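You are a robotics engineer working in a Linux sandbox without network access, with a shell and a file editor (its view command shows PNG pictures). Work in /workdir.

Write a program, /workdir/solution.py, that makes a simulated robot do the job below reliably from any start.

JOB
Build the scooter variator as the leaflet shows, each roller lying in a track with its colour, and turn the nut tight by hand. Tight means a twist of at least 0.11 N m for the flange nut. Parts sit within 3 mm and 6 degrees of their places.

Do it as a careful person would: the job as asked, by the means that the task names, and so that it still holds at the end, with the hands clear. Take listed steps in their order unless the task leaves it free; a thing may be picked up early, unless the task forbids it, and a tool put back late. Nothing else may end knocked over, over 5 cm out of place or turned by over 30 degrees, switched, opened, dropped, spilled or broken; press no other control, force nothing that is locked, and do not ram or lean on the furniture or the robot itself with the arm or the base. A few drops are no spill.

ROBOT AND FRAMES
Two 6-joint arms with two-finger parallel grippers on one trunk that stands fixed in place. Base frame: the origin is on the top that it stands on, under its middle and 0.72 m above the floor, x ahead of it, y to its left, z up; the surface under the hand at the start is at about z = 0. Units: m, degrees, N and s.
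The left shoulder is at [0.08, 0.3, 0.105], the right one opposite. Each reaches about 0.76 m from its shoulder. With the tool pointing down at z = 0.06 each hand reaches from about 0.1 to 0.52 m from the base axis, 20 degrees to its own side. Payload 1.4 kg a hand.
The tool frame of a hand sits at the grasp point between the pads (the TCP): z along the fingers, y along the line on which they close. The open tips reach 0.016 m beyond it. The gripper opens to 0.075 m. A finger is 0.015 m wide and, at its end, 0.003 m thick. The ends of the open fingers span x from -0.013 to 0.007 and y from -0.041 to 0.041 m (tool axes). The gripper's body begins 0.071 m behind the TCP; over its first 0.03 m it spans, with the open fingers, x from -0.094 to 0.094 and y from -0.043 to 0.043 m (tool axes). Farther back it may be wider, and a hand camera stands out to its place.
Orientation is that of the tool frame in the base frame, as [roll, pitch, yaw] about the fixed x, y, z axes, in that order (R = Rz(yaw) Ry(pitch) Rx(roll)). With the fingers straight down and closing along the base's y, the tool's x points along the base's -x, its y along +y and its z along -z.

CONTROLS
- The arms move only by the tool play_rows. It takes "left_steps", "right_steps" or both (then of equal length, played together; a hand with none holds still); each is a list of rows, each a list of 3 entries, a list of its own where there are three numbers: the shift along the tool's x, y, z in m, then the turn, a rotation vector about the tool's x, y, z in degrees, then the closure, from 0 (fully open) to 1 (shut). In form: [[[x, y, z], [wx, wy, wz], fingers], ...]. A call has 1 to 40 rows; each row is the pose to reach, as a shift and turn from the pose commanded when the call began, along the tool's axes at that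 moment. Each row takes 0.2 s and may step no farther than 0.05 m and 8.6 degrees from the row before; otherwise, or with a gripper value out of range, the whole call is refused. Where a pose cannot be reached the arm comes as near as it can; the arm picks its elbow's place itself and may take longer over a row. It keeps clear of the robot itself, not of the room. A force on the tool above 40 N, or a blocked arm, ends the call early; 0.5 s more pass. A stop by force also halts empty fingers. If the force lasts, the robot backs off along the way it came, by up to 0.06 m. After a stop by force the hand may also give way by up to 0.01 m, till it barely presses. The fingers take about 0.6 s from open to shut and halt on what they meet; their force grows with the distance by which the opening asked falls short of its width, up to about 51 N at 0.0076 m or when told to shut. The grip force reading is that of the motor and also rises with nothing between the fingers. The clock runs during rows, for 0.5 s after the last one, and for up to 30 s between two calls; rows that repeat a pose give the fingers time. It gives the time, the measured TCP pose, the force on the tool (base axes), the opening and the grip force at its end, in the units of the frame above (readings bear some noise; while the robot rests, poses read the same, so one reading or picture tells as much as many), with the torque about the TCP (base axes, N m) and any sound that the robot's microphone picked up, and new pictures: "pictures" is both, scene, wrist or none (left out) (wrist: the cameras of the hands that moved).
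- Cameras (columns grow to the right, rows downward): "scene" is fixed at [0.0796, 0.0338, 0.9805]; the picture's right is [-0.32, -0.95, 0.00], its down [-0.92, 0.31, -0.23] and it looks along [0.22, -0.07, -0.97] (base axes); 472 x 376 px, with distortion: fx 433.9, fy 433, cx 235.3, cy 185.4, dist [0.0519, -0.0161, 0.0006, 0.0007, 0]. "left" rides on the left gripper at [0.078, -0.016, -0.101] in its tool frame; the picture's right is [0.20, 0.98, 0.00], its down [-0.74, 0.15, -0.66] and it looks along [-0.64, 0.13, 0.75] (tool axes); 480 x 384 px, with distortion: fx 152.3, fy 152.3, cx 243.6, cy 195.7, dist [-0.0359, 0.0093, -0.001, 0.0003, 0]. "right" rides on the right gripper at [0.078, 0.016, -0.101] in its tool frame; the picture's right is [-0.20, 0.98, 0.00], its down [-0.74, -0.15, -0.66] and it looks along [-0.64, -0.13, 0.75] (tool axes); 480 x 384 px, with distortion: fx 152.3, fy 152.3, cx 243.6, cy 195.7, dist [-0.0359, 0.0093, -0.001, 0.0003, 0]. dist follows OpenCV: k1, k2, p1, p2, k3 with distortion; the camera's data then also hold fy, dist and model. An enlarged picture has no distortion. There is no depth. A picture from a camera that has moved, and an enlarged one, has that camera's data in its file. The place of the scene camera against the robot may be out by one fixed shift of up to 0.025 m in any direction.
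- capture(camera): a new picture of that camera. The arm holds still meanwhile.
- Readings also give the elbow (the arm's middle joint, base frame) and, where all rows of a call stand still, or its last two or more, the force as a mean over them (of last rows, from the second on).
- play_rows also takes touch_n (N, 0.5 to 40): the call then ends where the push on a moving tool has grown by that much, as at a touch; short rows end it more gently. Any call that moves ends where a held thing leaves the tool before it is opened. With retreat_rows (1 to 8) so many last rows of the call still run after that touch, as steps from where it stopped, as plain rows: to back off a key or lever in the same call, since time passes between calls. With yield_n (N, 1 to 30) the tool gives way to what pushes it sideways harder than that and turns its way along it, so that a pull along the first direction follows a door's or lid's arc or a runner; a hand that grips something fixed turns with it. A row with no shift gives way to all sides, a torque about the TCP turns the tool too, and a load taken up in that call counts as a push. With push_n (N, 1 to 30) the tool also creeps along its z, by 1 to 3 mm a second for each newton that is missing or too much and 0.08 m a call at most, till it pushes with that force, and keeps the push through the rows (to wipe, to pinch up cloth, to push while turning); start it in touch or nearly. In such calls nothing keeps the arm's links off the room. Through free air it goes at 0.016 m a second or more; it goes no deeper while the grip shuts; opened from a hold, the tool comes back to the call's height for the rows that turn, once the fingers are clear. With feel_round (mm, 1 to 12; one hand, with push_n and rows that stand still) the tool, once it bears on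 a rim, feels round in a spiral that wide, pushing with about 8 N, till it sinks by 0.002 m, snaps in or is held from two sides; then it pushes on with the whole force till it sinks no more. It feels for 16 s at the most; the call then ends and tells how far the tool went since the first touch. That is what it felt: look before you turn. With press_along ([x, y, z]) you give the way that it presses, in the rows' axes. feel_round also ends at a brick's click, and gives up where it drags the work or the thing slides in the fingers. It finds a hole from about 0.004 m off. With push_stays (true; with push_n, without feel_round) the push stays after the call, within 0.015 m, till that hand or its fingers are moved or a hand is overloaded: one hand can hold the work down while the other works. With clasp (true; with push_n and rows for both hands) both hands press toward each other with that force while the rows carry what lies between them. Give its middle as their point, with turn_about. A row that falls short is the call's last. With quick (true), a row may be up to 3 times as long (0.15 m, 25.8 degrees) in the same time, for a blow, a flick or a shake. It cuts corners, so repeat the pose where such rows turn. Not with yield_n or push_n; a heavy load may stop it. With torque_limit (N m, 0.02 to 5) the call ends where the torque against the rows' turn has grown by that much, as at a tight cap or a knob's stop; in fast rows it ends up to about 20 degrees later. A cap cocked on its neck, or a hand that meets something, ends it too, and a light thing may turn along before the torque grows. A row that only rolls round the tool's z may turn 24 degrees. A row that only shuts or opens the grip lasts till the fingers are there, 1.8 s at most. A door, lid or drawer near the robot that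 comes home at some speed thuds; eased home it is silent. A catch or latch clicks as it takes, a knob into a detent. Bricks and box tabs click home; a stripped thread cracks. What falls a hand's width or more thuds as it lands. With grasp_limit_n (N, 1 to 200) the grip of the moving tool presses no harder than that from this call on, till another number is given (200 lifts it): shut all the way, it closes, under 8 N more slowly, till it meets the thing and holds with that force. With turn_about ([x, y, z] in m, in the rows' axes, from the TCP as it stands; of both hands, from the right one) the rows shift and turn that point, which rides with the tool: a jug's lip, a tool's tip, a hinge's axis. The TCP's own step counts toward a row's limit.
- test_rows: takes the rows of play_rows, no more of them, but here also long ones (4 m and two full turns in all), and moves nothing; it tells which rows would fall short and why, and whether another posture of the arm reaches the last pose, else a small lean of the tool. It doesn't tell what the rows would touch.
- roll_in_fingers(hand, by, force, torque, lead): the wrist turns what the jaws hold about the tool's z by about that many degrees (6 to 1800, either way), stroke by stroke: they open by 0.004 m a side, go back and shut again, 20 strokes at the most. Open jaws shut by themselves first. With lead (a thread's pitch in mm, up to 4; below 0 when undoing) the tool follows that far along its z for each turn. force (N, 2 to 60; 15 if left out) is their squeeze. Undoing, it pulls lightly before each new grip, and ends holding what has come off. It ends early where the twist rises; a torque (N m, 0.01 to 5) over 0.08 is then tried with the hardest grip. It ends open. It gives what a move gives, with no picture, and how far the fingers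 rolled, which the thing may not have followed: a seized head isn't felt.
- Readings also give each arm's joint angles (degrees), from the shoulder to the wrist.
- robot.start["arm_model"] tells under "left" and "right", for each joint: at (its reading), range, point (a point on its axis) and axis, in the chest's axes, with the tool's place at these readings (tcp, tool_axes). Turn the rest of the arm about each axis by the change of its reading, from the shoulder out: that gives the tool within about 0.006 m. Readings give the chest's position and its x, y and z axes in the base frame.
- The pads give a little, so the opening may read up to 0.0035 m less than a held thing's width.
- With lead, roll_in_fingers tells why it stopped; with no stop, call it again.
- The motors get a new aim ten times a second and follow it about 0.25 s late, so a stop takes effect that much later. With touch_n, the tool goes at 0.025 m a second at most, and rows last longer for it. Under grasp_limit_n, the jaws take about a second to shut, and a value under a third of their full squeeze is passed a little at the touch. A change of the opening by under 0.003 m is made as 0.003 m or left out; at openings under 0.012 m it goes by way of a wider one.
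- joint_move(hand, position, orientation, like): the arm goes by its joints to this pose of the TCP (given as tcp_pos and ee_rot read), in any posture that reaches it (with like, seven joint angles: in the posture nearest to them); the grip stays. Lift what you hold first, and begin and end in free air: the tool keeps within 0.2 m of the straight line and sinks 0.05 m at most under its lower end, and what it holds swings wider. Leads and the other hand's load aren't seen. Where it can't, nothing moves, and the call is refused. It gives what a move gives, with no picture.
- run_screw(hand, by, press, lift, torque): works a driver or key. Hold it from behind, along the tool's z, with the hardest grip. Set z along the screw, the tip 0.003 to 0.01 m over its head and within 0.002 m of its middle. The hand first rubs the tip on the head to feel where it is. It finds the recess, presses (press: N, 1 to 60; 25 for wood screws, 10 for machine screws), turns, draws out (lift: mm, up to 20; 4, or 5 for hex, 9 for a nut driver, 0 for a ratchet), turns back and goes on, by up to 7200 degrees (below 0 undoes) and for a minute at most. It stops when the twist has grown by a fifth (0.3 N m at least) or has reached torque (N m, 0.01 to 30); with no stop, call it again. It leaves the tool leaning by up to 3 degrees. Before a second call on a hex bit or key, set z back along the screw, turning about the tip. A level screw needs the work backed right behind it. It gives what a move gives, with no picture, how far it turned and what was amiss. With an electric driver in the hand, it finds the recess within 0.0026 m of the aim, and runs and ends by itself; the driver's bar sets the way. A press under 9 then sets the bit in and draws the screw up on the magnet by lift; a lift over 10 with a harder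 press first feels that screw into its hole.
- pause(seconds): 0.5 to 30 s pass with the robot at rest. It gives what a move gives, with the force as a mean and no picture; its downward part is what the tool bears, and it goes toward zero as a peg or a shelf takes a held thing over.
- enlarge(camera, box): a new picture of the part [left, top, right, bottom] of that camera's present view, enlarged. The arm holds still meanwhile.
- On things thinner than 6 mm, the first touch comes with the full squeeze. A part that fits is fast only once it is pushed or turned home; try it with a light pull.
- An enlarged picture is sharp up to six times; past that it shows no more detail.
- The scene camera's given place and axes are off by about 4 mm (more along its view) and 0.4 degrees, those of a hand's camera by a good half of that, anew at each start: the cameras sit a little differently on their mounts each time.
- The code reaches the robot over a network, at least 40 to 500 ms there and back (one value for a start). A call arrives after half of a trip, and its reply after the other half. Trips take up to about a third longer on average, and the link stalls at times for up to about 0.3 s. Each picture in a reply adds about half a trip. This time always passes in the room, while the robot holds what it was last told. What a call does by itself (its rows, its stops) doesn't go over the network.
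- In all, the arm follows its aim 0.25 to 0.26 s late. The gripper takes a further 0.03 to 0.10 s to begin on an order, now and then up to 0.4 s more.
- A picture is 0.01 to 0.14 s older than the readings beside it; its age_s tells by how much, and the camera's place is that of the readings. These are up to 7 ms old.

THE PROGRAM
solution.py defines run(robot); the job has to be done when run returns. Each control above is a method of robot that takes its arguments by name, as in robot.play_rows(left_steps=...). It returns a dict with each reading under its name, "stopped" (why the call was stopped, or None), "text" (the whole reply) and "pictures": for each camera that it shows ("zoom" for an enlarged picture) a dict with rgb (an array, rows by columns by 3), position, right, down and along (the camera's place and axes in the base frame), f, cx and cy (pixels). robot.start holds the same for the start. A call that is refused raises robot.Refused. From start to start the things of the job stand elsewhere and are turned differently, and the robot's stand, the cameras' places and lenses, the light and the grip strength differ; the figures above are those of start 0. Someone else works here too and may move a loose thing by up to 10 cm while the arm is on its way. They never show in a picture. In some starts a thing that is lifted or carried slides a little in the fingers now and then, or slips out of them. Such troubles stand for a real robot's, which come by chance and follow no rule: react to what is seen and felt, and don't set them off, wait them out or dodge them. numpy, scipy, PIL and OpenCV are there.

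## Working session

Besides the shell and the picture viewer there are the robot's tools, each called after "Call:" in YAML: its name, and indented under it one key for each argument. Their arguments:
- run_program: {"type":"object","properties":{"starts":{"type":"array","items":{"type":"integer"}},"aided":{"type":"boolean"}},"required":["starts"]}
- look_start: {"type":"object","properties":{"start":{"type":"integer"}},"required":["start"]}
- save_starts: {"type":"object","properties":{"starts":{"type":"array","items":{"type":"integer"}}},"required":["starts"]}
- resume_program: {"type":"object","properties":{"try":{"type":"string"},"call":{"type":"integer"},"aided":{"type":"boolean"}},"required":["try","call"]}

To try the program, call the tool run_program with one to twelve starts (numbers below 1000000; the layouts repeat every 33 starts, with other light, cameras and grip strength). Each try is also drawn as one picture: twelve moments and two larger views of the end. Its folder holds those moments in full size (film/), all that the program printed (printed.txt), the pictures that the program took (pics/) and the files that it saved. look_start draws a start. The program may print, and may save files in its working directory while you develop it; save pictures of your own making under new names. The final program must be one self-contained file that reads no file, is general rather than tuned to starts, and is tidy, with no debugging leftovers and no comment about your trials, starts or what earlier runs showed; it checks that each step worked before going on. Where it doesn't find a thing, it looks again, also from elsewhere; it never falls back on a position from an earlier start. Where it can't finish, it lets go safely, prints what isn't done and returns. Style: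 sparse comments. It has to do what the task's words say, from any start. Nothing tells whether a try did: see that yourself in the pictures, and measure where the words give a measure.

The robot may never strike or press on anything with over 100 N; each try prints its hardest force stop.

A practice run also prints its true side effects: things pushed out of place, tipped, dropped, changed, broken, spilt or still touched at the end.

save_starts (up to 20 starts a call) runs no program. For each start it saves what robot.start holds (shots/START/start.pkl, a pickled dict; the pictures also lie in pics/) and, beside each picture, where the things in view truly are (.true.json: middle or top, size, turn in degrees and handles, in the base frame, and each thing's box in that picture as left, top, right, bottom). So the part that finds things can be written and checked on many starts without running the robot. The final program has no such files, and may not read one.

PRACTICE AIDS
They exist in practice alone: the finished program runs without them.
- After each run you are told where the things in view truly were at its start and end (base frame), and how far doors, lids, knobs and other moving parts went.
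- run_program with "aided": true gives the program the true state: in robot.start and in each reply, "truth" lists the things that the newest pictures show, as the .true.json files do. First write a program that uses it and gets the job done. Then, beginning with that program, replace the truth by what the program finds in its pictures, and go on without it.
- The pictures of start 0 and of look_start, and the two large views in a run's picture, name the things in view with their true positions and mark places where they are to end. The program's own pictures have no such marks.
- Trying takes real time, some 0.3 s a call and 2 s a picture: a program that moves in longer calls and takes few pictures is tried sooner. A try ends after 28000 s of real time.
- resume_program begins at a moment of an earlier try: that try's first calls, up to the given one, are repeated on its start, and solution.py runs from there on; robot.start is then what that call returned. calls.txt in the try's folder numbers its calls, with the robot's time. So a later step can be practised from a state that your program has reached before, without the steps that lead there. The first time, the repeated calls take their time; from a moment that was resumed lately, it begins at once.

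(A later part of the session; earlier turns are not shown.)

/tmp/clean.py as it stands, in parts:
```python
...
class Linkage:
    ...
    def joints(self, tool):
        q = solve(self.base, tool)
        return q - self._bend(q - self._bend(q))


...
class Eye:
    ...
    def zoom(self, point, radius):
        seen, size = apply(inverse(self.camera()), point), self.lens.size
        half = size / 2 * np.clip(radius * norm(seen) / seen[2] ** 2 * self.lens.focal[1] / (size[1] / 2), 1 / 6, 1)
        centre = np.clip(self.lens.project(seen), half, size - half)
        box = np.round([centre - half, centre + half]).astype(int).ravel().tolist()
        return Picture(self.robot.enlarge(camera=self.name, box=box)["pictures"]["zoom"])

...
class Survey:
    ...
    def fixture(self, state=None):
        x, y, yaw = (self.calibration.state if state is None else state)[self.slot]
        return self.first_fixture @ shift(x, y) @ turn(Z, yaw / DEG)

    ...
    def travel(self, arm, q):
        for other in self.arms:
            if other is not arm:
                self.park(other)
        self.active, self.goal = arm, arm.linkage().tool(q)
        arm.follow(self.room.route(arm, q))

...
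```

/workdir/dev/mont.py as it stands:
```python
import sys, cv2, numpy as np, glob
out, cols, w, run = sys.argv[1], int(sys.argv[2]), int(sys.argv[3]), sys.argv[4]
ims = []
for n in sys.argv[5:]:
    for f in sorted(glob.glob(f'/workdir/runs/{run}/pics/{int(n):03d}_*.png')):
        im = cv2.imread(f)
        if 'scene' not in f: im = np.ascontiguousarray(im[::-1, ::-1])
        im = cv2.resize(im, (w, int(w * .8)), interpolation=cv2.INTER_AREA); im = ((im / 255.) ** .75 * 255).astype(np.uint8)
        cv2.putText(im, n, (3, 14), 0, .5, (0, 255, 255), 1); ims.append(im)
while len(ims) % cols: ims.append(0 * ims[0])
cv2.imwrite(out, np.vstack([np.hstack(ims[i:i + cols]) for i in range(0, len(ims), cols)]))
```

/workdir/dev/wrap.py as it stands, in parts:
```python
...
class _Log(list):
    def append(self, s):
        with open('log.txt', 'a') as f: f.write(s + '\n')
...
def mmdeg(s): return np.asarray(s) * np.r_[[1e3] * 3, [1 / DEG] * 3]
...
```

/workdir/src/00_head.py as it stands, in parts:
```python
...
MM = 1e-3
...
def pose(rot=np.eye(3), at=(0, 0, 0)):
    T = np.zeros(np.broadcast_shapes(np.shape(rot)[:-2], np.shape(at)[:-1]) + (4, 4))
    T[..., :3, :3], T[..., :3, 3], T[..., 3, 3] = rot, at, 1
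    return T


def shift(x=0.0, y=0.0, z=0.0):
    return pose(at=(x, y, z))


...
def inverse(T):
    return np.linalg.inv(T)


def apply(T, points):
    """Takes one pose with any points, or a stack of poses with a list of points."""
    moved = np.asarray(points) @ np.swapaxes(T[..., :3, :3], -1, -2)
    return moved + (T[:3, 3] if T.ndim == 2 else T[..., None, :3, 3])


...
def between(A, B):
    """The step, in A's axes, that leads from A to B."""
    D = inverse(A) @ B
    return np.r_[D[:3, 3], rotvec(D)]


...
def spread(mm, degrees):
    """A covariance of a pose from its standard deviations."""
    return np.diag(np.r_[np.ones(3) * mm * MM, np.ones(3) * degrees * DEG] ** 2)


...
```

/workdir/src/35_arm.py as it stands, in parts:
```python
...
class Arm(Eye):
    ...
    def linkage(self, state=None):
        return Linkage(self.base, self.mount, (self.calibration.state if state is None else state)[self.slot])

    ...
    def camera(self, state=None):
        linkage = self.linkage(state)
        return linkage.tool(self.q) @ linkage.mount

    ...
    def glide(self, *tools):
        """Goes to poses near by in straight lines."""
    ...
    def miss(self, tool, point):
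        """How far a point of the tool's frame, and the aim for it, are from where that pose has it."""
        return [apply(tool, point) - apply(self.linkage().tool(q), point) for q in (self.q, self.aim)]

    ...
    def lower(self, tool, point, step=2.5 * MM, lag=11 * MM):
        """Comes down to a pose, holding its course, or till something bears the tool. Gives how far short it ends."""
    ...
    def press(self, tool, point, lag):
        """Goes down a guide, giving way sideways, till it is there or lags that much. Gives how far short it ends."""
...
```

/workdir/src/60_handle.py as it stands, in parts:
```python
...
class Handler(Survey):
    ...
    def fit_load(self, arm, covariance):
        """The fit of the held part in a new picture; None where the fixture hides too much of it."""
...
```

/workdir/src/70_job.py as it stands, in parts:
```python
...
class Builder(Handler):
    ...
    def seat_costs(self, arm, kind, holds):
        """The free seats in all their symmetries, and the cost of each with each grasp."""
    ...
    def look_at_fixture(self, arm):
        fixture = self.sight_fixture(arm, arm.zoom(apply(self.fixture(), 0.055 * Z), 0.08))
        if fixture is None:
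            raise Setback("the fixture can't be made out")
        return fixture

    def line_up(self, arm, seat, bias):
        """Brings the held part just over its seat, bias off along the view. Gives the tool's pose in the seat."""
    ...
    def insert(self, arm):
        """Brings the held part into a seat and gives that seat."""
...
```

```bash
cd /workdir && cat dev/fitbefore.py | head -30; python dev/fitbefore.py view/z.png 4 0.66 "035_start408:^(load|seated) slide:12"; grep -n 'slide' runs/035_start408/log.txt | grep -v 'fit\|ident' | cut -c1-140 | sed -n '1,12p;36,60p'
```

```text
import sys,re
sys.path.insert(0,'/workdir/dev')
from mont import mont
# fitbefore.py out cols scale run:pattern[:max] ...   best fit of the group just before each matching line
files=[]
for spec in sys.argv[4:]:
    run,pat,*n=spec.split(':'); got=[]; group=[]
    for l in open(f'/workdir/runs/{run}/log.txt'):
        m=re.match(r'fit (\d+) (.*) share ([\d.]+)',l)
        if m:
            if group and group[-1][2]!=m[2]: group=[]
            group.append((float(m[3]),int(m[1]),m[2])); group=group[-3:]
        elif re.search(pat,l) and group: got.append(f'/workdir/runs/{run}/fits/{max(group)[1]:03d}.jpg')
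    files+=got[:int(n[0])] if n else got
mont(files,sys.argv[1],int(sys.argv[2]),float(sys.argv[3]),labels=['']*len(files))
490:plan slide piece 1.5 right lean 0.0 tilt 0.0
505:table slide piece 0.82/63 0.82/54
521:table slide piece 0.90/78 0.90/66
523:pick slide piece right short -0.4 [ 0.27  0.15  0.42 -0.1  -0.08 -0.03]
527:load slide piece 0.93 94 raw [-1.21 -0.06  2.2   0.16 -0.84 -0.02] w 17.2
531:load slide piece 0.92 94 raw [-0.79 -0.11  1.43  0.07 -0.2  -0.08] w 17.2
536:load slide piece 0.86 88 raw [-0.85 -0.13  1.59 -0.26 -0.2  -0.  ] w 17.2
538:aim slide piece [-1.28 -0.02 -9.94] [-0.28 -0.14 -0.16] [38. 19. -3. 74. -3. 96.]
542:load slide piece 0.87 89 raw [-0.76 -0.1   1.48 -0.26  0.04  0.  ] w 17.2
544:aim slide piece [-0.57  0.35 -0.28] [-0.19  0.04 -0.07] [38. 19. -1. 72. -3. 96.]
545:entered slide piece -0.1 [ 0.37 -0.08 -6.36] [ 1.07  0.01 -4.56]
551:load slide piece 0.78 76 raw [-1.88 -0.22 -6.42 -0.44  4.97  0.45] w 17.4
649:load slide piece 0.8 86 raw [-0.83 -0.13  0.83 -0.29  0.76 -0.37] w 17.2
651:aim slide piece [ 1.69 -0.44 -7.05] [-0.46  0.3   0.03] [52. 23. -8. 74. -0. 51.]
655:load slide piece 0.79 85 raw [-0.86 -0.16  0.87 -0.39  0.71 -0.26] w 17.2
657:aim slide piece [ 0.91 -0.5   0.45] [-0.39  0.31 -0.06] [52. 23. -7. 72. -0. 50.]
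661:load slide piece 0.8 86 raw [-0.79 -0.14  0.77 -0.44  0.69 -0.32] w 17.2
663:aim slide piece [-0.05  0.37  1.01] [-0.21  0.46 -0.1 ] [52. 23. -7. 72. -0. 50.]
664:entered slide piece 0.2 [-0.29 -0.03 -6.7 ] [-1.38  1.58 -5.72]
665:lowered slide piece 6.5 [ 1.08 -1.91 -3.52] [ 0.68 -1.1  28.74]
666:BLOCKED slide piece 1.2
670:load slide piece 0.8 86 raw [-0.81 -0.14  0.8  -0.25  0.73 -0.36] w 17.2
672:aim slide piece [-2.36  0.24 -5.12] [-0.31  0.5  -0.02] [52. 23. -9. 74. -0. 50.]
676:load slide piece 0.8 86 raw [-0.81 -0.15  0.81 -0.35  0.71 -0.38] w 17.2
678:aim slide piece [ 0.25 -0.21 -0.67] [-0.09  0.55  0.  ] [52. 23. -7. 73. -0. 51.]
679:entered slide piece 0.3 [-0.   -0.16 -6.78] [-1.45  1.12 -7.24]
680:lowered slide piece 0.3 [ 0.75 -1.47  2.72] [ 0.46 -0.96 33.19]
685:seated slide piece 0.83 115 [ 0.34  0.13 -1.04 -0.57  1.   -0.23] [-42.44  -0.13  56.66] tilt 1.1
687:plan slide piece 1.6 right lean 0.0 tilt 0.0
702:table slide piece 0.91/83 0.91/70
718:table slide piece 0.93/86 0.93/73
720:pick slide piece right short -0.5 [ 0.28 -1.    0.47  0.05  0.04  0.03]
724:load slide piece 0.82 104 raw [-0.1   0.03  1.13 -0.1  -0.61  0.1 ] w 17.1
728:load slide piece 0.9 114 raw [-0.29 -0.03  0.58  0.01 -0.26  0.04] w 17.1
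733:load slide piece 0.89 113 raw [-0.21 -0.01  0.49 -0.11 -0.31  0.09] w 17.1
735:aim slide piece [-0.69  0.39 -6.17] [0.19 0.06 0.36] [ 52.  25. -11.  76.  -1. -69.]
739:load slide piece 0.91 115 raw [-0.15 -0.    0.4  -0.1  -0.3   0.07] w 17.1Traceback (most recent call last):
  File "/workdir/dev/fitbefore.py", line 3, in <module>
    from mont import mont
  File "/workdir/dev/mont.py", line 2, in <module>
    out, cols, w, run = sys.argv[1], int(sys.argv[2]), int(sys.argv[3]), sys.argv[4]
                                                       ~~~^^^^^^^^^^^^^
ValueError: invalid literal for int() with base 10: '0.66'
```

```bash
cd /workdir && mv dev/mont.py dev/pics.py && cat > dev/mont.py <<'EOF'
import cv2, numpy as np
def mont(files, out, cols, scale, labels=None):
    ims = [cv2.resize(cv2.imread(f), (int(480 * scale), int(384 * scale)), interpolation=cv2.INTER_AREA) for f in files]
    for im, l in zip(ims, labels or []): cv2.putText(im, l, (3, 28), 0, .5, (0, 255, 255), 1)
    while len(ims) % cols: ims.append(0 * ims[0])
    cv2.imwrite(out, np.vstack([np.hstack(ims[i:i + cols]) for i in range(0, len(ims), cols)]))
EOF
sed -n 445,472p runs/035_start408/calls.txt | awk '{printf "%s:%s:%s ", $1, $2, substr($4,1,4)}'; echo; sed -n 530,552p runs/035_start408/log.txt | cut -c1-110;  sed -n 664,686p runs/035_start408/log.txt | grep fit | cut -c1-60; grep '^CALL' runs/035_start408/log.txt | head -1
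```

```text
445:479.0:play 446:479.1:enla 447:479.4:enla 448:480.7:play 449:481.5:play 450:482.2:play 451:482.3:enla 452:482.7:enla 453:484.0:play 454:484.7:play 455:485.5:play 456:486.3:play 457:487.1:play 458:487.9:play 459:488.7:play 460:489.4:play 461:490.2:play 462:491.0:play 463:491.7:play 464:492.5:join 465:496.9:play 466:497.0:enla 467:498.7:play 468:499.6:play 469:500.4:play 470:501.1:play 471:501.9:play 472:502.7:play 
fit 363 slide piece share 0.79 n 77 moved [ 1.1  -0.29 -2.47  0.04  2.8   0.07]
load slide piece 0.92 94 raw [-0.79 -0.11  1.43  0.07 -0.2  -0.08] w 17.2
CHECK calls 444 built 8 cpu 73
fit 364 slide piece share 0.86 n 88 moved [ 0.91 -0.1  -1.47  0.25 -0.06 -0.01]
fit 365 slide piece share 0.86 n 88 moved [ 0.91 -0.1  -1.47  0.25 -0.06 -0.01]
fit 366 slide piece share 0.76 n 74 moved [-0.03 -0.09 -1.3   0.3   4.31  0.04]
load slide piece 0.86 88 raw [-0.85 -0.13  1.59 -0.26 -0.2  -0.  ] w 17.2
fit 367 fixture share 0.80 n 505 moved [-0.25 -0.02 -0.8   0.02  0.11 -0.01]
aim slide piece [-1.28 -0.02 -9.94] [-0.28 -0.14 -0.16] [38. 19. -3. 74. -3. 96.]
fit 368 slide piece share 0.87 n 89 moved [ 0.73 -0.13 -1.26  0.19  0.19 -0.  ]
fit 369 slide piece share 0.87 n 89 moved [ 0.73 -0.13 -1.26  0.19  0.19 -0.  ]
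fit 370 slide piece share 0.60 n 59 moved [ 0.75 -0.33 -2.09  0.19  3.62  0.11]
load slide piece 0.87 89 raw [-0.76 -0.1   1.48 -0.26  0.04  0.  ] w 17.2
fit 371 fixture share 0.80 n 503 moved [-0.67  0.7  -0.22  0.04  0.07  0.08]
aim slide piece [-0.57  0.35 -0.28] [-0.19  0.04 -0.07] [38. 19. -1. 72. -3. 96.]
entered slide piece -0.1 [ 0.37 -0.08 -6.36] [ 1.07  0.01 -4.56]
CALL 463 play_rows stopped in row 1 (right hand): the force on the tool passed its limit at 40 N (the readings
SETBACK the right arm was stopped in row 1 (right hand): the force on the tool passed its limit at 40 N (the r
fit 372 slide piece share 0.30 n 30 moved [ 2.76 -0.66 -4.69  0.2   0.25 -0.43]
fit 373 slide piece share 0.78 n 76 moved [ 0.81 -0.2   6.62  0.37  4.92 -0.46]
fit 374 slide piece share 0.69 n 68 moved [ 2.   -0.34  6.15  0.15  0.47 -0.36]
load slide piece 0.78 76 raw [-1.88 -0.22 -6.42 -0.44  4.97  0.45] w 17.4
SLID slide piece [-1.25  0.01 -7.39 -0.05  4.93  0.05]
fit 453 slide piece share 0.80 n 86 moved [-0.71  0.15 -0.95
fit 454 slide piece share 0.80 n 86 moved [-0.71  0.15 -0.95
fit 455 slide piece share 0.81 n 87 moved [-0.59  0.06  0.01
fit 456 fixture share 0.89 n 505 moved [-0.01  0.03 -0.06 -0
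fit 457 slide piece share 0.80 n 86 moved [-0.74  0.11 -0.97
fit 458 slide piece share 0.80 n 86 moved [-0.74  0.11 -0.97
fit 459 slide piece share 0.80 n 86 moved [-0.57  0.01  0.03
fit 460 fixture share 0.90 n 482 moved [-0.01 -0.42 -0.92 -0
fit 461 fixture share 0.88 n 497 moved [-0.59  0.74  0.32  0
fit 462 slide piece share 0.80 n 109 moved [ 0.74  0.32 -1.5
fit 463 slide piece share 0.83 n 115 moved [ 0.34  0.13  0.4
fit 464 slide piece share 0.72 n 106 moved [ 1.03  0.19  2.6
CALL 463 play_rows stopped in row 1 (right hand): the force on the tool passed its limit at 40 N (the readings are from after the stop); the commanded pose is now the measured one | clock: 491.7 left_tcp_pos: [0.15, 0.4558, 0.2047] left_ee_rot: [-179.9, 19.9, -119.8] left_wrist_force: [0.5, -0.3, -0.1] left_torque: [-0.01, 0.04, -0.01] left_gripper_width: 0.0191 left_finger_force []
```

```bash
cd /workdir && cat > dev/pieces.py <<'EOF'
import glob,re,sys,numpy as np
np.set_printoptions(precision=2,suppress=True,linewidth=160)
def vecs(l): return [np.array(v.split(),float) for v in re.findall(r'\[([^\]]*)\]',l)]
rows=[]
for f in sorted(sum([glob.glob(f'runs/{p}_*/log.txt') for p in sys.argv[1:]],[])):
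    L=[l.strip() for l in open(f) if not l.startswith(('fit','ident','low '))]
    blocked=0
    for i,l in enumerate(L):
        if l.startswith('BLOCKED slide'): blocked+=1
        if l.startswith('lowered slide') and L[i+1].startswith('seated slide'):
            seat=vecs(L[i+1])[1]; r=np.r_[seat[:2],0]/np.hypot(*seat[:2]); t=np.cross([0,0,1],r)
            aim=next(x for x in L[i::-1] if x.startswith('aim')); q=vecs(aim)[2]
            load=next(x for x in L[i::-1] if x.startswith('load slide')); raw=vecs(load)[0]
            yaw=q[0]-q[5]; cam=-np.array([np.cos(np.radians(yaw)),np.sin(np.radians(yaw)),0])
            e,m=-vecs(L[i-1])[0],-vecs(l)[0]
            rows.append([round(np.degrees(np.arctan2(r[1],r[0]))/60)*60,np.sign(cam@r),blocked,e@r,m@r,e@t,m@t,m[2],np.hypot(*seat[:2]),raw[0],raw[2]]); blocked=0
R=np.array(rows)
print('seat side n | entered_r low_r entered_t low_t low_z seated_r raw_x raw_z')
for s in (-1,1):
    for a in (60,180,-60):
        k=(abs(R[:,0])==180 if a==180 else R[:,0]==a)&(R[:,1]==s)&(R[:,2]==0)
        if k.any(): print(a,s,k.sum(),R[k,3:].mean(0),R[k,3:].std(0))
print(R[R[:,2]>0])
EOF
python dev/pieces.py '02[5-9]' '03*'
```

```text
seat side n | entered_r low_r entered_t low_t low_z seated_r raw_x raw_z
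60 -1 22 [-0.23 -0.64  0.09  0.   -2.03 42.4  -0.53  0.92] [0.46 1.13 0.33 0.59 0.54 0.73 0.55 0.82]
180 -1 13 [ 0.17 -1.1   0.11  0.21 -2.19 42.54 -0.72  1.2 ] [0.38 0.52 0.34 0.23 0.32 0.3  0.28 0.48]
-60 -1 24 [-0.12 -0.77 -0.1   0.18 -2.02 42.45 -0.67  1.16] [0.36 0.77 0.3  0.42 0.47 0.61 0.32 0.51]
60 1 10 [ 0.06  0.51  0.04 -0.31 -1.74 41.41 -0.55  0.96] [0.37 0.69 0.31 0.31 0.46 0.21 0.29 0.32]
180 1 17 [ 0.1  -0.02  0.08 -0.   -2.02 41.47 -0.44  0.69] [0.41 0.58 0.27 0.95 0.56 0.47 0.3  0.42]
-60 1 9 [ 0.14 -0.05 -0.32  0.2  -2.03 41.42 -0.45  0.67] [0.28 0.52 0.24 0.38 0.24 0.35 0.44 0.56]
[[-180.      1.      1.     -0.29    0.38   -0.41   -1.2    -2.61   41.68   -1.26    1.65]
 [ 180.      1.      3.      0.44   -1.39   -0.32    0.01   -2.53   40.62   -1.16    1.55]
 [-180.      1.      3.     -0.      0.75   -0.16   -1.47   -2.72   42.44   -0.81    0.81]]
```

```bash
cd /workdir && cat mkr.sh; ls runs/035_start408/ck runs/035_start404/ck | tr '\n' ' '; grep -n 'CHECK\|BLOCKED' runs/035_start408/log.txt | sed -n 18,26p;  grep -n 'CHECK\|BLOCKED' runs/035_start404/log.txt | grep -B1 BLOCK; cat > exp/piece.py <<'EOF'
def go(B, robot):
    arm = B.active; kind = arm.load.kind
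    seats, costs = B.seat_costs(arm, kind, inverse(arm.load.pose)[None])
    seat0 = seats[costs.argmin()]
    over = shift(z=kind.drop + kind.rise)
    B.travel(arm, arm.linkage().joints(over @ B.fixture() @ seat0 @ inverse(arm.load.pose)))
    for r, t in (0.6, 0), (1.2, 0), (0, 0), (1.8, 0), (-0.6, 0), (0.6, 0.8), (0.6, -0.8), (0.6, 0), (2.4, 0), (-1.2, 0):
        seat = seat0 @ shift(r * MM, t * MM)
        try:
            tool = B.line_up(arm, seat, 0)
            foot = arm.load.pose[:3, 3]
            R = (B.fixture() @ seat)[:3, :3]
            s1 = arm.lower(shift(z=kind.mouth - 0.006) @ tool, foot)
            e = -arm.miss(tool, foot)[0] @ R * 1e3
            trace = []
            if s1 < 4 * MM:
                for lag in 4, 8, 12, 16:
                    s2 = arm.press(shift(z=-0.003) @ tool, foot, lag * MM)
                    trace.append(-arm.miss(tool, foot)[0] @ R * 1e3)
                    if s2 < 3.5 * MM: break
            print(r, t, 'entered', e.round(1), *[x.round(1) for x in trace], 'held', (arm.load.pose[:3, 3] * 1e3).round(1))
            arm.glide(over @ tool)
        except Setback as e:
            print(r, t, e); break
EOF
```

```text
#!/bin/bash
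# mkr.sh RUN CALL exp.py : exp.py defines go(B, robot)
cd /workdir; (cat src/*.py dev/wrap.py $3; echo; echo "import base64,zlib"; python -c "
import base64,zlib;print('BLOB=zlib.decompress(base64.b64decode(%r))'%base64.b64encode(zlib.compress(open('runs/$1/ck/$2.pkl','rb').read())))"
echo "def _run(robot): NCALL[0]=$2; go(restore(BLOB,robot),robot)") > solution.py; python -c "import ast;ast.parse(open('/workdir/solution.py').read())"; ls -la solution.py
runs/035_start404/ck: 111.pkl 125.pkl 143.pkl 177.pkl 194.pkl 216.pkl 232.pkl 271.pkl 288.pkl 304.pkl 321.pkl 341.pkl 358.pkl 379.pkl 397.pkl 415.pkl 432.pkl 477.pkl 495.pkl 525.pkl 532.pkl 549.pkl 581.pkl 601.pkl 68.pkl 721.pkl 738.pkl 764.pkl 782.pkl 808.pkl 87.pkl 94.pkl  runs/035_start408/ck: 117.pkl 133.pkl 149.pkl 166.pkl 209.pkl 229.pkl 257.pkl 278.pkl 295.pkl 313.pkl 332.pkl 350.pkl 374.pkl 393.pkl 429.pkl 444.pkl 483.pkl 499.pkl 628.pkl 645.pkl 68.pkl 681.pkl 700.pkl 735.pkl 752.pkl 785.pkl 802.pkl 828.pkl 85.pkl 532:CHECK calls 444 built 8 cpu 73
566:CHECK calls 483 built 8 cpu 78
609:CHECK calls 499 built 8 cpu 82
624:BLOCKED slide piece 0
645:BLOCKED slide piece 0
666:BLOCKED slide piece 1.2
686:CHECK calls 628 built 9 cpu 91
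729:CHECK calls 645 built 9 cpu 94
749:CHECK calls 681 built 10 cpu 97
762:CHECK calls 601 built 10 cpu 90
777:BLOCKED slide piece 0
798:BLOCKED slide piece 0
825:BLOCKED slide piece 1.2
```

```bash
cd /workdir && ./mkr.sh 035_start408 499 exp/piece.py
```

```text
-rw-r--r-- 1 agent agent 133240 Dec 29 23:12 solution.py
```

Call:
resume_program:
  try: "035_start408"
  call: 499

```text
start 408: the program ran to its end; ended at 734 s after 260 calls; force stops 1, the hardest at 40 N; side effects: va slide3 is still touched; picture: runs/036_start408/film.png
truly, at the start (base frame, m): long steel sleeve middle [0.41, 0.052, 0.019], turned 113.0 degrees; red roller middle [0.198, 0.151, 0.019], turned 157.0 degrees; red roller middle [0.176, 0.1, 0.019], turned 157.0 degrees; red roller middle [0.155, 0.05, 0.019], turned 157.0 degrees; green roller middle [0.415, 0.3, 0.019], turned -176.0 degrees; green roller middle [0.418, 0.245, 0.019], turned -176.0 degrees; green roller middle [0.422, 0.191, 0.019], turned -176.0 degrees; notched ramp plate middle [0.408, -0.154, 0.006], turned -75.0 degrees; white slide piece middle [0.258, -0.115, 0.009], turned -112.0 degrees; white slide piece middle [0.207, -0.196, 0.009], turned 104.0 degrees; white slide piece middle [0.298, -0.371, 0.009], turned -10.0 degrees; flange nut middle [0.17, -0.025, 0.006], turned -140.0 degrees; grooved roller strip middle [0.418, 0.245, 0.006], turned -86.0 degrees; leaflet middle [0.596, 0.057, 0.133], turned -88.0 degrees; grooved roller strip middle [0.176, 0.1, 0.006], turned -113.0 degrees; belt spray can middle [0.675, 0.5, 0.095], turned -65.0 degrees
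truly, at the end (base frame, m): long steel sleeve middle [0.295, 0.0, 0.043], turned 101.0 degrees; green roller middle [0.275, -0.012, 0.053], turned -151.0 degrees; green roller middle [0.295, 0.025, 0.053], turned -90.0 degrees; green roller middle [0.316, -0.012, 0.053], turned -32.0 degrees; notched ramp plate middle [0.295, 0.0, 0.068], turned 150.0 degrees; white slide piece middle [0.258, -0.115, 0.009], turned -112.0 degrees; white slide piece middle [0.207, -0.196, 0.009], turned 104.0 degrees; white slide piece middle [0.254, 0.001, 0.089], turned 180.0 degrees; flange nut middle [0.17, -0.025, 0.006], turned -140.0 degrees; grooved roller strip middle [0.176, 0.1, 0.006], turned -113.0 degrees; grooved roller strip middle [0.418, 0.245, 0.006], turned -86.0 degrees; leaflet middle [0.596, 0.057, 0.133], turned -88.0 degrees
0.6 0 entered [-0.4 -0.2  6.3] [-1.   0.2  5.1] [-1.1  0.3  4.9] [-0.6 -0.4  4.5] [-0.1 -0.9  4.2] held [ 0.9  0.2 25.1]
1.2 0 entered [-0.   0.   6.8] [ 0.6 -0.5  4.7] [ 0.9 -1.2  4.4] [ 0.9 -1.2  4.4] [ 0.8 -1.3  4.1] held [ 0.9  0.2 25.1]
0 0 entered [-0.  -0.3  6.7] [ 1.7 -1.2 -1.5] held [ 0.9  0.2 25.1]
1.8 0 entered [ 0.4 -0.3  6.6] [ 0.4 -1.2 -2.2] held [ 0.9  0.2 25.1]
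-0.6 0 entered [ 0.1 -0.2  5.3] [ 1.5 -1.2 -1.9] held [ 0.9  0.2 25.1]
0.6 0.8 entered [ 0.  -0.6  5.6] [ 0.6 -2.  -2.1] held [ 0.9  0.2 25.1]
0.6 -0.8 entered [0.7 0.3 6.2] [ 0.8 -0.8 -2. ] held [ 0.9  0.2 25.1]
0.6 0 entered [-0.1 -0.2  6. ] [ 0.6 -1.1 -1.5] held [ 0.9  0.2 25.1]
2.4 0 entered [ 0.1 -0.2  6.3] [ 0.6 -1.3 -2.1] held [ 0.9  0.2 25.1]
-1.2 0 entered [-0.1  0.2  6.8] [ 2.1 -1.6 -2. ] held [ 0.9  0.2 25.1]
```

```bash
cd /workdir && for f in runs/03[1245]_*/log.txt; do echo "$(echo $f | cut -d/ -f2) B=$(grep -c 'BLOCKED slide' $f) $(grep '^seated ramp' $f | tail -1 | cut -c18-75) $(grep '^lowered ramp' $f | tail -1 | cut -c19-)"; done | cut -c1-150; ls runs/036_start408/pics | grep png | head -30 | tr '\n' ' '
```

```text
031_start15 B=0  0.89 391 [ 0.12 -0.05 -0.24 -0.07  0.14  0.08] [ 0.1   0.  2.2 [ 0.87 -0.31  0.76] [ 0.64 -0.15 19.63]
031_start20 B=0  0.88 347 [ 0.02 -0.02 -0.36 -0.01 -0.28  0.02] [ 0.02  0.  2.0 [ 0.73 -0.39  1.02] [ 0.52 -0.27 19.65]
031_start21 B=0  0.8 323 [ 0.11 -0.03 -0.12 -0.07  0.19 -0.21] [ 0.08  0.0  1.8 [ 0.74 -0.67  1.21] [ 0.53 -0.31 20.34]
031_start22 B=0  0.85 343 [ 0.01  0.16 -0.29  0.04 -0.03  0.19] [-0.13  0.  2.5 [0.39 0.22 0.5 ] [ 0.16  0.13 19.64]
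031_start24 B=0  0.89 349 [-0.23  0.02 -1.17  0.15  0.03  0.81] [-0.13 -0.  1.3 [-0.39  0.19  1.72] [-0.31  0.14 20.85]
031_start25 B=0  0.89 391 [ 0.11 -0.26 -0.33 -0.11 -0.13  0.64] [ 0.28 -0.  1.3 [-0.21  0.14  1.65] [-0.25  0.22 19.86]
031_start26 B=0  0.86 337 [-0.1   0.1  -0.29  0.   -0.27  0.18] [-0.14 -0.  2.4 [0.38 0.21 0.57] [ 0.29  0.13 18.79]
031_start28 B=1  0.86 341 [-0.1   0.03 -0.15 -0.11  0.08  0.16] [-0.07 -0.  2.5 [-0.3   0.48  0.5 ] [-0.14  0.34 18.64]
032_start29 B=0  0.86 341 [ 0.14  0.1  -0.35 -0.07  0.18  0.05] [-0.02  0.  1.8 [-0.77  0.05  1.21] [-0.54 -0.04 20.04]
032_start30 B=0  0.87 351 [ 0.04  0.12 -0.24 -0.03  0.03 -0.07] [-0.08  0.  2.2 [ 0.06 -0.38  0.8 ] [ 0.2  -0.28 19.43]
032_start31 B=0  0.84 337 [-0.1   0.17 -0.45 -0.04  0.13 -0.08] [-0.2  -0.  1.9 [-0.29 -0.11  1.11] [-0.17 -0.04 19.66]
032_start32 B=0  0.86 339 [ 0.01  0.09 -0.45 -0.07  0.11 -0.16] [-0.08  0.  2.1 [-0.18  0.7   0.91] [-0.16  0.42 19.69]
032_start34 B=0  0.85 341 [ 0.01 -0.07 -0.2   0.06 -0.03 -0.31] [ 0.06 -0.  2.2 [ 0.59 -0.57  0.82] [ 0.24 -0.22 19.21]
032_start35 B=0  0.82 330 [-0.15 -0.02 -0.29 -0.4   0.13  0.18] [-0.06 -0.  2.1 [-0.46  0.72  0.94] [-0.31  0.21 19.99]
032_start42 B=0  0.88 354 [-0.08  0.18 -0.3  -0.06 -0.02 -0.23] [-0.19  0.  1.9 [ 0.42 -0.47  1.11] [ 0.22 -0.37 19.15]
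032_start46 B=0  0.85 345 [-0.07 -0.05 -0.47  0.43 -0.32  0.04] [ 0.   -0.  2.0 [-0.63  0.07  0.96] [-0.35 -0.05 19.8 ]
034_start271 B=0  0.86 340 [ 0.05 -0.04 -0.37  0.06 -0.27  0.43] [ 0.06  0.  1.9 [-0.73  0.45  1.05] [-0.45  0.32 19.14]
034_start304 B=0  0.87 343 [-0.15  0.02 -0.97  0.06 -0.27  0.32] [-0.09 -0.  2.2 [ 0.39 -0.75  0.76] [ 0.3  -0.53 20.17]
035_start400 B=0  0.84 340 [-0.15  0.24 -0.33  0.02  0.19 -0.14] [-0.29 -0.  2.2 [-0.29 -0.23  0.76] [-0.19 -0.15 20.24]
035_start401 B=0  0.92 366 [-0.12  0.   -0.5  -0.07  0.19 -0.29] [-0.06 -0.  1.6 [ 0.87 -0.97  1.37] [ 0.5  -0.58 20.13]
035_start402 B=0  0.86 344 [ 0.05  0.02 -0.41 -0.08 -0.02 -0.81] [ 0.01  0.  1.6 [ 0.28 -0.62  1.44] [ 0.22 -0.43 19.58]
035_start404 B=3  0.92 369 [-0.1  -0.08 -0.5   0.02  0.11 -0.38] [ 0.02 -0.  2.3 [-0.09 -0.48  0.7 ] [-0.08 -0.28 19.41]
035_start407 B=0  0.8 313 [-0.15 -0.11 -0.11 -0.21 -0.14  0.31] [ 0.02 -0.1  1.8 [ 0.21 -0.68  1.17] [ 0.17 -0.23 19.96]
035_start408 B=3  0.86 339 [-0.07  0.16 -0.35  0.03 -0.21  0.2 ] [-0.17  0.  2.1 [-0.21  0.1   0.87] [-0.07 -0.07 19.92]
035_start409 B=0  0.88 349 [-0.01  0.01 -0.37  0.35 -0.03  0.21] [-0.02 -0.  3.1 [-0.04 -0.23 -0.08] [-0.03 -0.17 19.35]
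035_start410 B=0  0.72 295 [ 0.13 -0.27 -0.21  0.1  -0.1  -0.25] [ 0.3  -0.  -1.1 [-0.13 -0.49  4.15] [-0.19 -0.56 20.1 ]
546_zoom.png 548_zoom.png 549_zoom.png 557_zoom.png 558_zoom.png 571_zoom.png 572_zoom.png 576_zoom.png 577_zoom.png 587_zoom.png 588_zoom.png 593_zoom.png 594_zoom.png 605_zoom.png 606_zoom.png 613_zoom.png 614_zoom.png 618_zoom.png 619_zoom.png 630_zoom.png 631_zoom.png 639_zoom.png 640_zoom.png 653_zoom.png 654_zoom.png 658_zoom.png 659_zoom.png 663_zoom.png 664_zoom.png 676_zoom.png 
```

```bash
cd /workdir && cat > exp/piece.py <<'EOF'
def where(B, arm, seat0, tag):
    fit = B.fit_load(arm, spread([3, 0.5, 3], [1, 8, 1]))
    fx = B.look_at_fixture(arm)
    pic = arm.zoom(apply(fx @ seat0, 0.008 * Z), 0.022)
    cv2.imwrite(f'z_{tag}.png', np.ascontiguousarray(((pic.rgb / 255).clip(0, 1) ** .7 * 255).astype(np.uint8)[::-1, ::-1, ::-1]))
    return (mmdeg(between(fx @ seat0, arm.tool() @ arm.load.pose)).round(1), mmdeg(between(fx @ seat0, arm.camera() @ fit.pose)).round(1) if fit else None)
def go(B, robot):
    arm = B.active; kind = arm.load.kind
    seats, costs = B.seat_costs(arm, kind, inverse(arm.load.pose)[None])
    seat0 = seats[costs.argmin()]
    over = shift(z=kind.drop + kind.rise)
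    B.travel(arm, arm.linkage().joints(over @ B.fixture() @ seat0 @ inverse(arm.load.pose)))
    for i, (r, t) in enumerate([(0.6, 0), (1.2, 0), (0, 0), (0.6, 0)]):
        seat = seat0 @ shift(r * MM, t * MM)
        try:
            tool = B.line_up(arm, seat, 0)
            print(r, t, 'above', *where(B, arm, seat0, f'{i}a'))
            foot = arm.load.pose[:3, 3]
            R = (B.fixture() @ seat)[:3, :3]
            s1 = arm.lower(shift(z=kind.mouth - 0.006) @ tool, foot)
            print('   entered', (-arm.miss(tool, foot)[0] @ R * 1e3).round(1), *where(B, arm, seat0, f'{i}b'))
            for lag in 4, 14:
                s2 = arm.press(shift(z=-0.003) @ tool, foot, lag * MM)
                print('   pressed', (-arm.miss(tool, foot)[0] @ R * 1e3).round(1), *where(B, arm, seat0, f'{i}c{lag}'))
            arm.glide(over @ tool)
        except Setback as e:
            print(r, t, e); break
EOF
./mkr.sh 035_start408 499 exp/piece.py
```

```text
-rw-r--r-- 1 agent agent 133597 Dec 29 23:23 solution.py
```

Call:
resume_program:
  try: "035_start408"
  call: 499

```text
start 408: the program ran to its end; ended at 630 s after 143 calls; force stops 0; side effects: va slide3 is still touched; picture: runs/037_start408/film.png
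truly, at the start (base frame, m): long steel sleeve middle [0.41, 0.052, 0.019], turned 113.0 degrees; red roller middle [0.198, 0.151, 0.019], turned 157.0 degrees; red roller middle [0.176, 0.1, 0.019], turned 157.0 degrees; red roller middle [0.155, 0.05, 0.019], turned 157.0 degrees; green roller middle [0.415, 0.3, 0.019], turned -176.0 degrees; green roller middle [0.418, 0.245, 0.019], turned -176.0 degrees; green roller middle [0.422, 0.191, 0.019], turned -176.0 degrees; notched ramp plate middle [0.408, -0.154, 0.006], turned -75.0 degrees; white slide piece middle [0.258, -0.115, 0.009], turned -112.0 degrees; white slide piece middle [0.207, -0.196, 0.009], turned 104.0 degrees; white slide piece middle [0.298, -0.371, 0.009], turned -10.0 degrees; flange nut middle [0.17, -0.025, 0.006], turned -140.0 degrees; grooved roller strip middle [0.418, 0.245, 0.006], turned -86.0 degrees; leaflet middle [0.596, 0.057, 0.133], turned -88.0 degrees; grooved roller strip middle [0.176, 0.1, 0.006], turned -113.0 degrees; belt spray can middle [0.675, 0.5, 0.095], turned -65.0 degrees
truly, at the end (base frame, m): notched ramp plate middle [0.295, 0.0, 0.068], turned 150.0 degrees; white slide piece middle [0.258, -0.115, 0.009], turned -112.0 degrees; white slide piece middle [0.207, -0.196, 0.009], turned 104.0 degrees; white slide piece middle [0.251, -0.001, 0.093], turned 180.0 degrees; flange nut middle [0.17, -0.025, 0.006], turned -140.0 degrees; grooved roller strip middle [0.176, 0.1, 0.006], turned -113.0 degrees; grooved roller strip middle [0.418, 0.245, 0.006], turned -86.0 degrees; leaflet middle [0.596, 0.057, 0.133], turned -88.0 degrees
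0.6 0 above [ 0.7  0.5 14.8  0.1 -0.3 -0.1] [-0.1  0.6 13.8 -0.3 -0.5  0.3]
   entered [-0.3 -0.4  6.3] [-0.1 -0.5  6.7 -0.2 -0.1 -0.1] [-0.7 -0.4  5.9 -0.5 -0.4  0.3]
   pressed [-0.4 -0.7  5.2] [-0.1 -0.6  5.5 -0.2 -0.  -0.1] [-0.7 -0.5  4.8 -0.5 -0.3  0.3]
   pressed [-0.3 -0.6  4.5] [-0.1 -0.6  5.2 -0.8  0.3 -0.1] [-0.7 -0.4  4.4 -1.  -0.   0.3]
1.2 0 above [ 1.2  0.3 15.1 -0.4  0.  -0.2] [ 0.5  0.4 14.1 -0.8 -0.2  0.2]
   entered [-0.2  0.4  6.3] [ 1.   0.2  6.3 -0.4  0.  -0.1] [ 0.4  0.2  5.5 -0.9 -0.2  0.3]
   pressed [ 0.3 -0.3  5.5] [ 1.   0.1  5.5 -0.7  0.2 -0.1] [ 0.4  0.1  4.8 -0.9 -0.   0.2]
   pressed [-0.  -0.2  4.7] [ 0.9 -0.3  5.1 -1.2  0.4 -0.1] [ 0.3 -0.2  4.3 -1.4  0.3  0.1]
0 0 above [-0.3  0.2 15.6 -0.4 -0.3 -0.1] [-1.1  0.3 14.6 -0.9 -0.5  0.2]
   entered [-0.4  0.3  6.3] [-0.4  0.3  6.3 -0.5 -0.2 -0.1] [-1.   0.3  5.4 -1.  -0.4  0.4]
   pressed [ 0.7 -1.3  4.8] [-0.7 -0.2  5.5 -0.6 -0.1 -0.1] [-1.2 -0.1  4.7 -0.9 -0.4  0.3]
   pressed [ 0.7 -1.5  4.2] [-0.7 -0.5  5.2 -0.9  0.2 -0.1] [-1.3 -0.5  4.4 -1.2 -0.2  0.3]
0.6 0 above [ 1.2 -0.2 15.5 -0.3 -0.4 -0. ] [ 0.5 -0.1 14.6 -0.7 -0.7  0.4]
   entered [-0.2 -0.1  6.7] [ 0.9 -0.3  6.7 -0.4 -0.4  0. ] [ 0.3 -0.3  5.9 -0.8 -0.7  0.5]
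   pressed [ 1.4 -1.5 -2. ] [ 1.  -0.5 -1.7 -0.3 -0.3 -0. ] [ 0.4 -0.4 -2.5 -0.2 -0.7  0. ]
   pressed [ 1.5 -1.4 -2.2] [ 1.  -0.6 -1.8 -1.2  0.4 -0. ] [ 0.4 -0.5 -2.6 -1.2  0.1  0.3]
```

```bash
cd /workdir && python -c "
import sys; sys.path.insert(0,'dev')
from mont import mont
n=['0a','0c14','1c14','2c14','3b','3c4']
mont([f'runs/037_start408/z_{k}.png' for k in n],'view/z.png',3,.9,n)"
```

```text
(no output)
```

View /workdir/view/z.png

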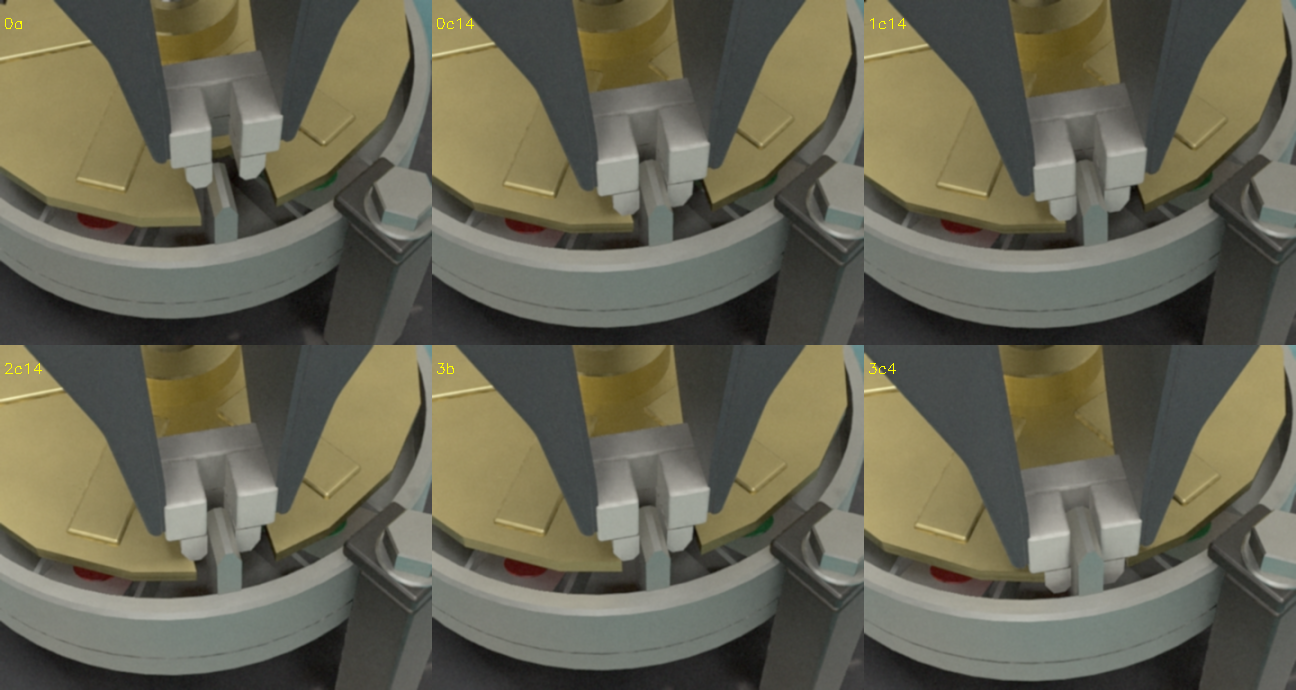

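```bash
cd /workdir && grep -n 'seated ramp' -B8 runs/035_start408/log.txt | grep -v 'fit.*fixture' | cut -c1-130; ls runs/035_start408/pics | grep png | sort -n | awk -F_ '$1>=445 && $1<=548 {printf "%s ", $1}'; python -c "
import sys; sys.path.insert(0,'dev')
from mont import mont
import re
L=open('runs/035_start408/log.txt').read().split('\n'); i=[k for k,l in enumerate(L) if l.startswith('seated ramp')][-1]
n=[int(L[i-3].split()[1]),367,371]
L=open('runs/035_start404/log.txt').read().split('\n'); i=[k for k,l in enumerate(L) if l.startswith('BLOCKED')]
m=[next(int(l.split()[1]) for l in L[k::-1] if l.startswith('fit') and 'fixture' in l) for k in i]
mont([f'runs/035_start408/fits/{k:03d}.jpg' for k in n]+[f'runs/035_start404/fits/{k:03d}.jpg' for k in m],'view/z.png',3,1)"
```

```text
481-aim ramp plate [ 0.55 -0.11  0.11] [-0.86 -0.57  0.04] [  58.   22.  -11.   80.   -2. -109.]
482-entered ramp plate -0.6 [  0.62   0.41 -26.4 ] [ -1.42  -0.09 -31.13]
483-lowered ramp plate 2.1 [-0.21  0.1   0.87] [-0.07 -0.07 19.92]
485-fit 327 ramp plate share 0.86 n 339 moved [-0.07  0.16 -1.85  0.03 -0.21  0.2 ]
486-fit 328 ramp plate share 0.86 n 339 moved [-0.07  0.16 -0.36  0.03 -0.21  0.2 ]
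487-fit 329 ramp plate share 0.86 n 339 moved [-0.07  0.16 -3.35  0.02 -0.21  0.21]
488:seated ramp plate 0.86 339 [-0.07  0.16 -0.35  0.03 -0.21  0.2 ] [-0.17  0.02 61.65] tilt 0.2
470 471 474 476 484 487 489 490 494 495 509 524 527 530 532 541 543 545 546 
```

View /workdir/view/z.png

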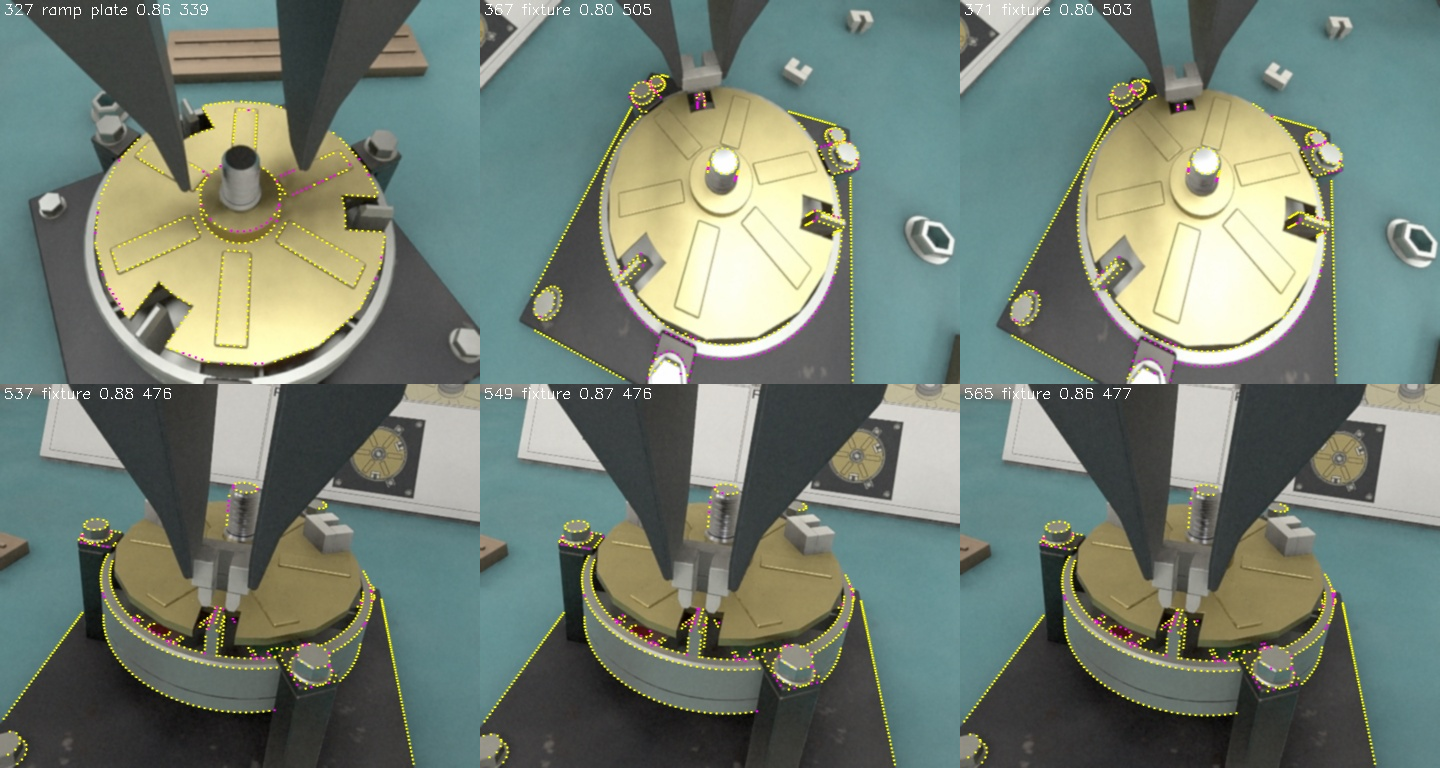

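```bash
cd /workdir && python -c "
import cv2,numpy as np
a=cv2.imread('runs/035_start408/fits/371.jpg'); b=cv2.imread('runs/035_start408/fits/368.jpg')
a=cv2.resize(a[40:384,30:400],None,fx=2.2,fy=2.2,interpolation=cv2.INTER_CUBIC); b=cv2.resize(b[40:384,120:360],None,fx=2.2,fy=2.2,interpolation=cv2.INTER_CUBIC)
cv2.imwrite('view/z.png',np.hstack([a,b]))"
```

```text
(no output)
```

View /workdir/view/z.png

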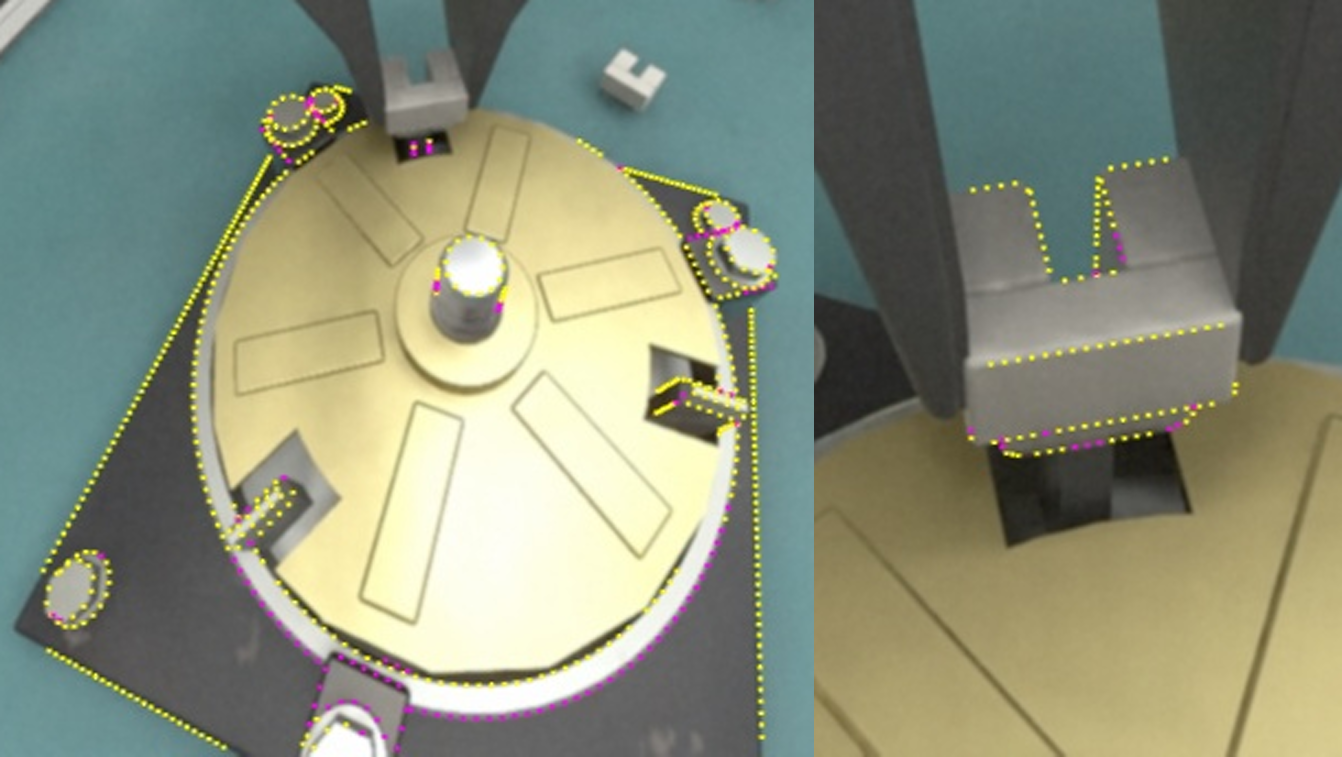

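```bash
cd /workdir && cat > exp/piece.py <<'EOF'
def where(B, arm, seat0, tag):
    fit = B.fit_load(arm, spread([3, 0.5, 3], [1, 8, 1]))
    fx = B.look_at_fixture(arm)
    pic = arm.zoom(apply(fx @ seat0, 0.008 * Z), 0.022)
    cv2.imwrite(f'z_{tag}.png', np.ascontiguousarray(((pic.rgb / 255).clip(0, 1) ** .7 * 255).astype(np.uint8)[::-1, ::-1, ::-1]))
    return (mmdeg(between(fx @ seat0, arm.tool() @ arm.load.pose)).round(1), mmdeg(between(fx @ seat0, arm.camera() @ fit.pose)).round(1) if fit else None)
def go(B, robot):
    arm = B.active; kind = arm.load.kind
    seats, costs = B.seat_costs(arm, kind, inverse(arm.load.pose)[None])
    seat = seats[costs.argmin()]
    over = shift(z=kind.drop + kind.rise)
    B.travel(arm, arm.linkage().joints(over @ B.fixture() @ seat @ inverse(arm.load.pose)))
    note = arm.note
    for i in range(2):
        tool = B.line_up(arm, seat, 0)
        foot = arm.load.pose[:3, 3]
        R = (B.fixture() @ seat)[:3, :3]
        def noting(reply):
            note(reply); m, a = arm.miss(tool, foot)
            print('  ', (-m @ R * 1e3).round(1), (-a @ R * 1e3).round(1), 'F', (np.array(reply[arm.name + '_wrist_force']) @ R).round(), reply[arm.name + '_finger_force']); return reply
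        arm.note = noting
        try:
            arm.lower(shift(z=kind.mouth - 0.006) @ tool, foot)
            arm.press(shift(z=-0.003) @ tool, foot, 18 * MM)
        except Setback as e:
            print(e)
        arm.note = note
        print(*where(B, arm, seat, f'{i}'))
        arm.glide(over @ tool)
EOF
./mkr.sh 035_start408 444 exp/piece.py
```

```text
-rw-r--r-- 1 agent agent 133775 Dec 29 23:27 solution.py
```

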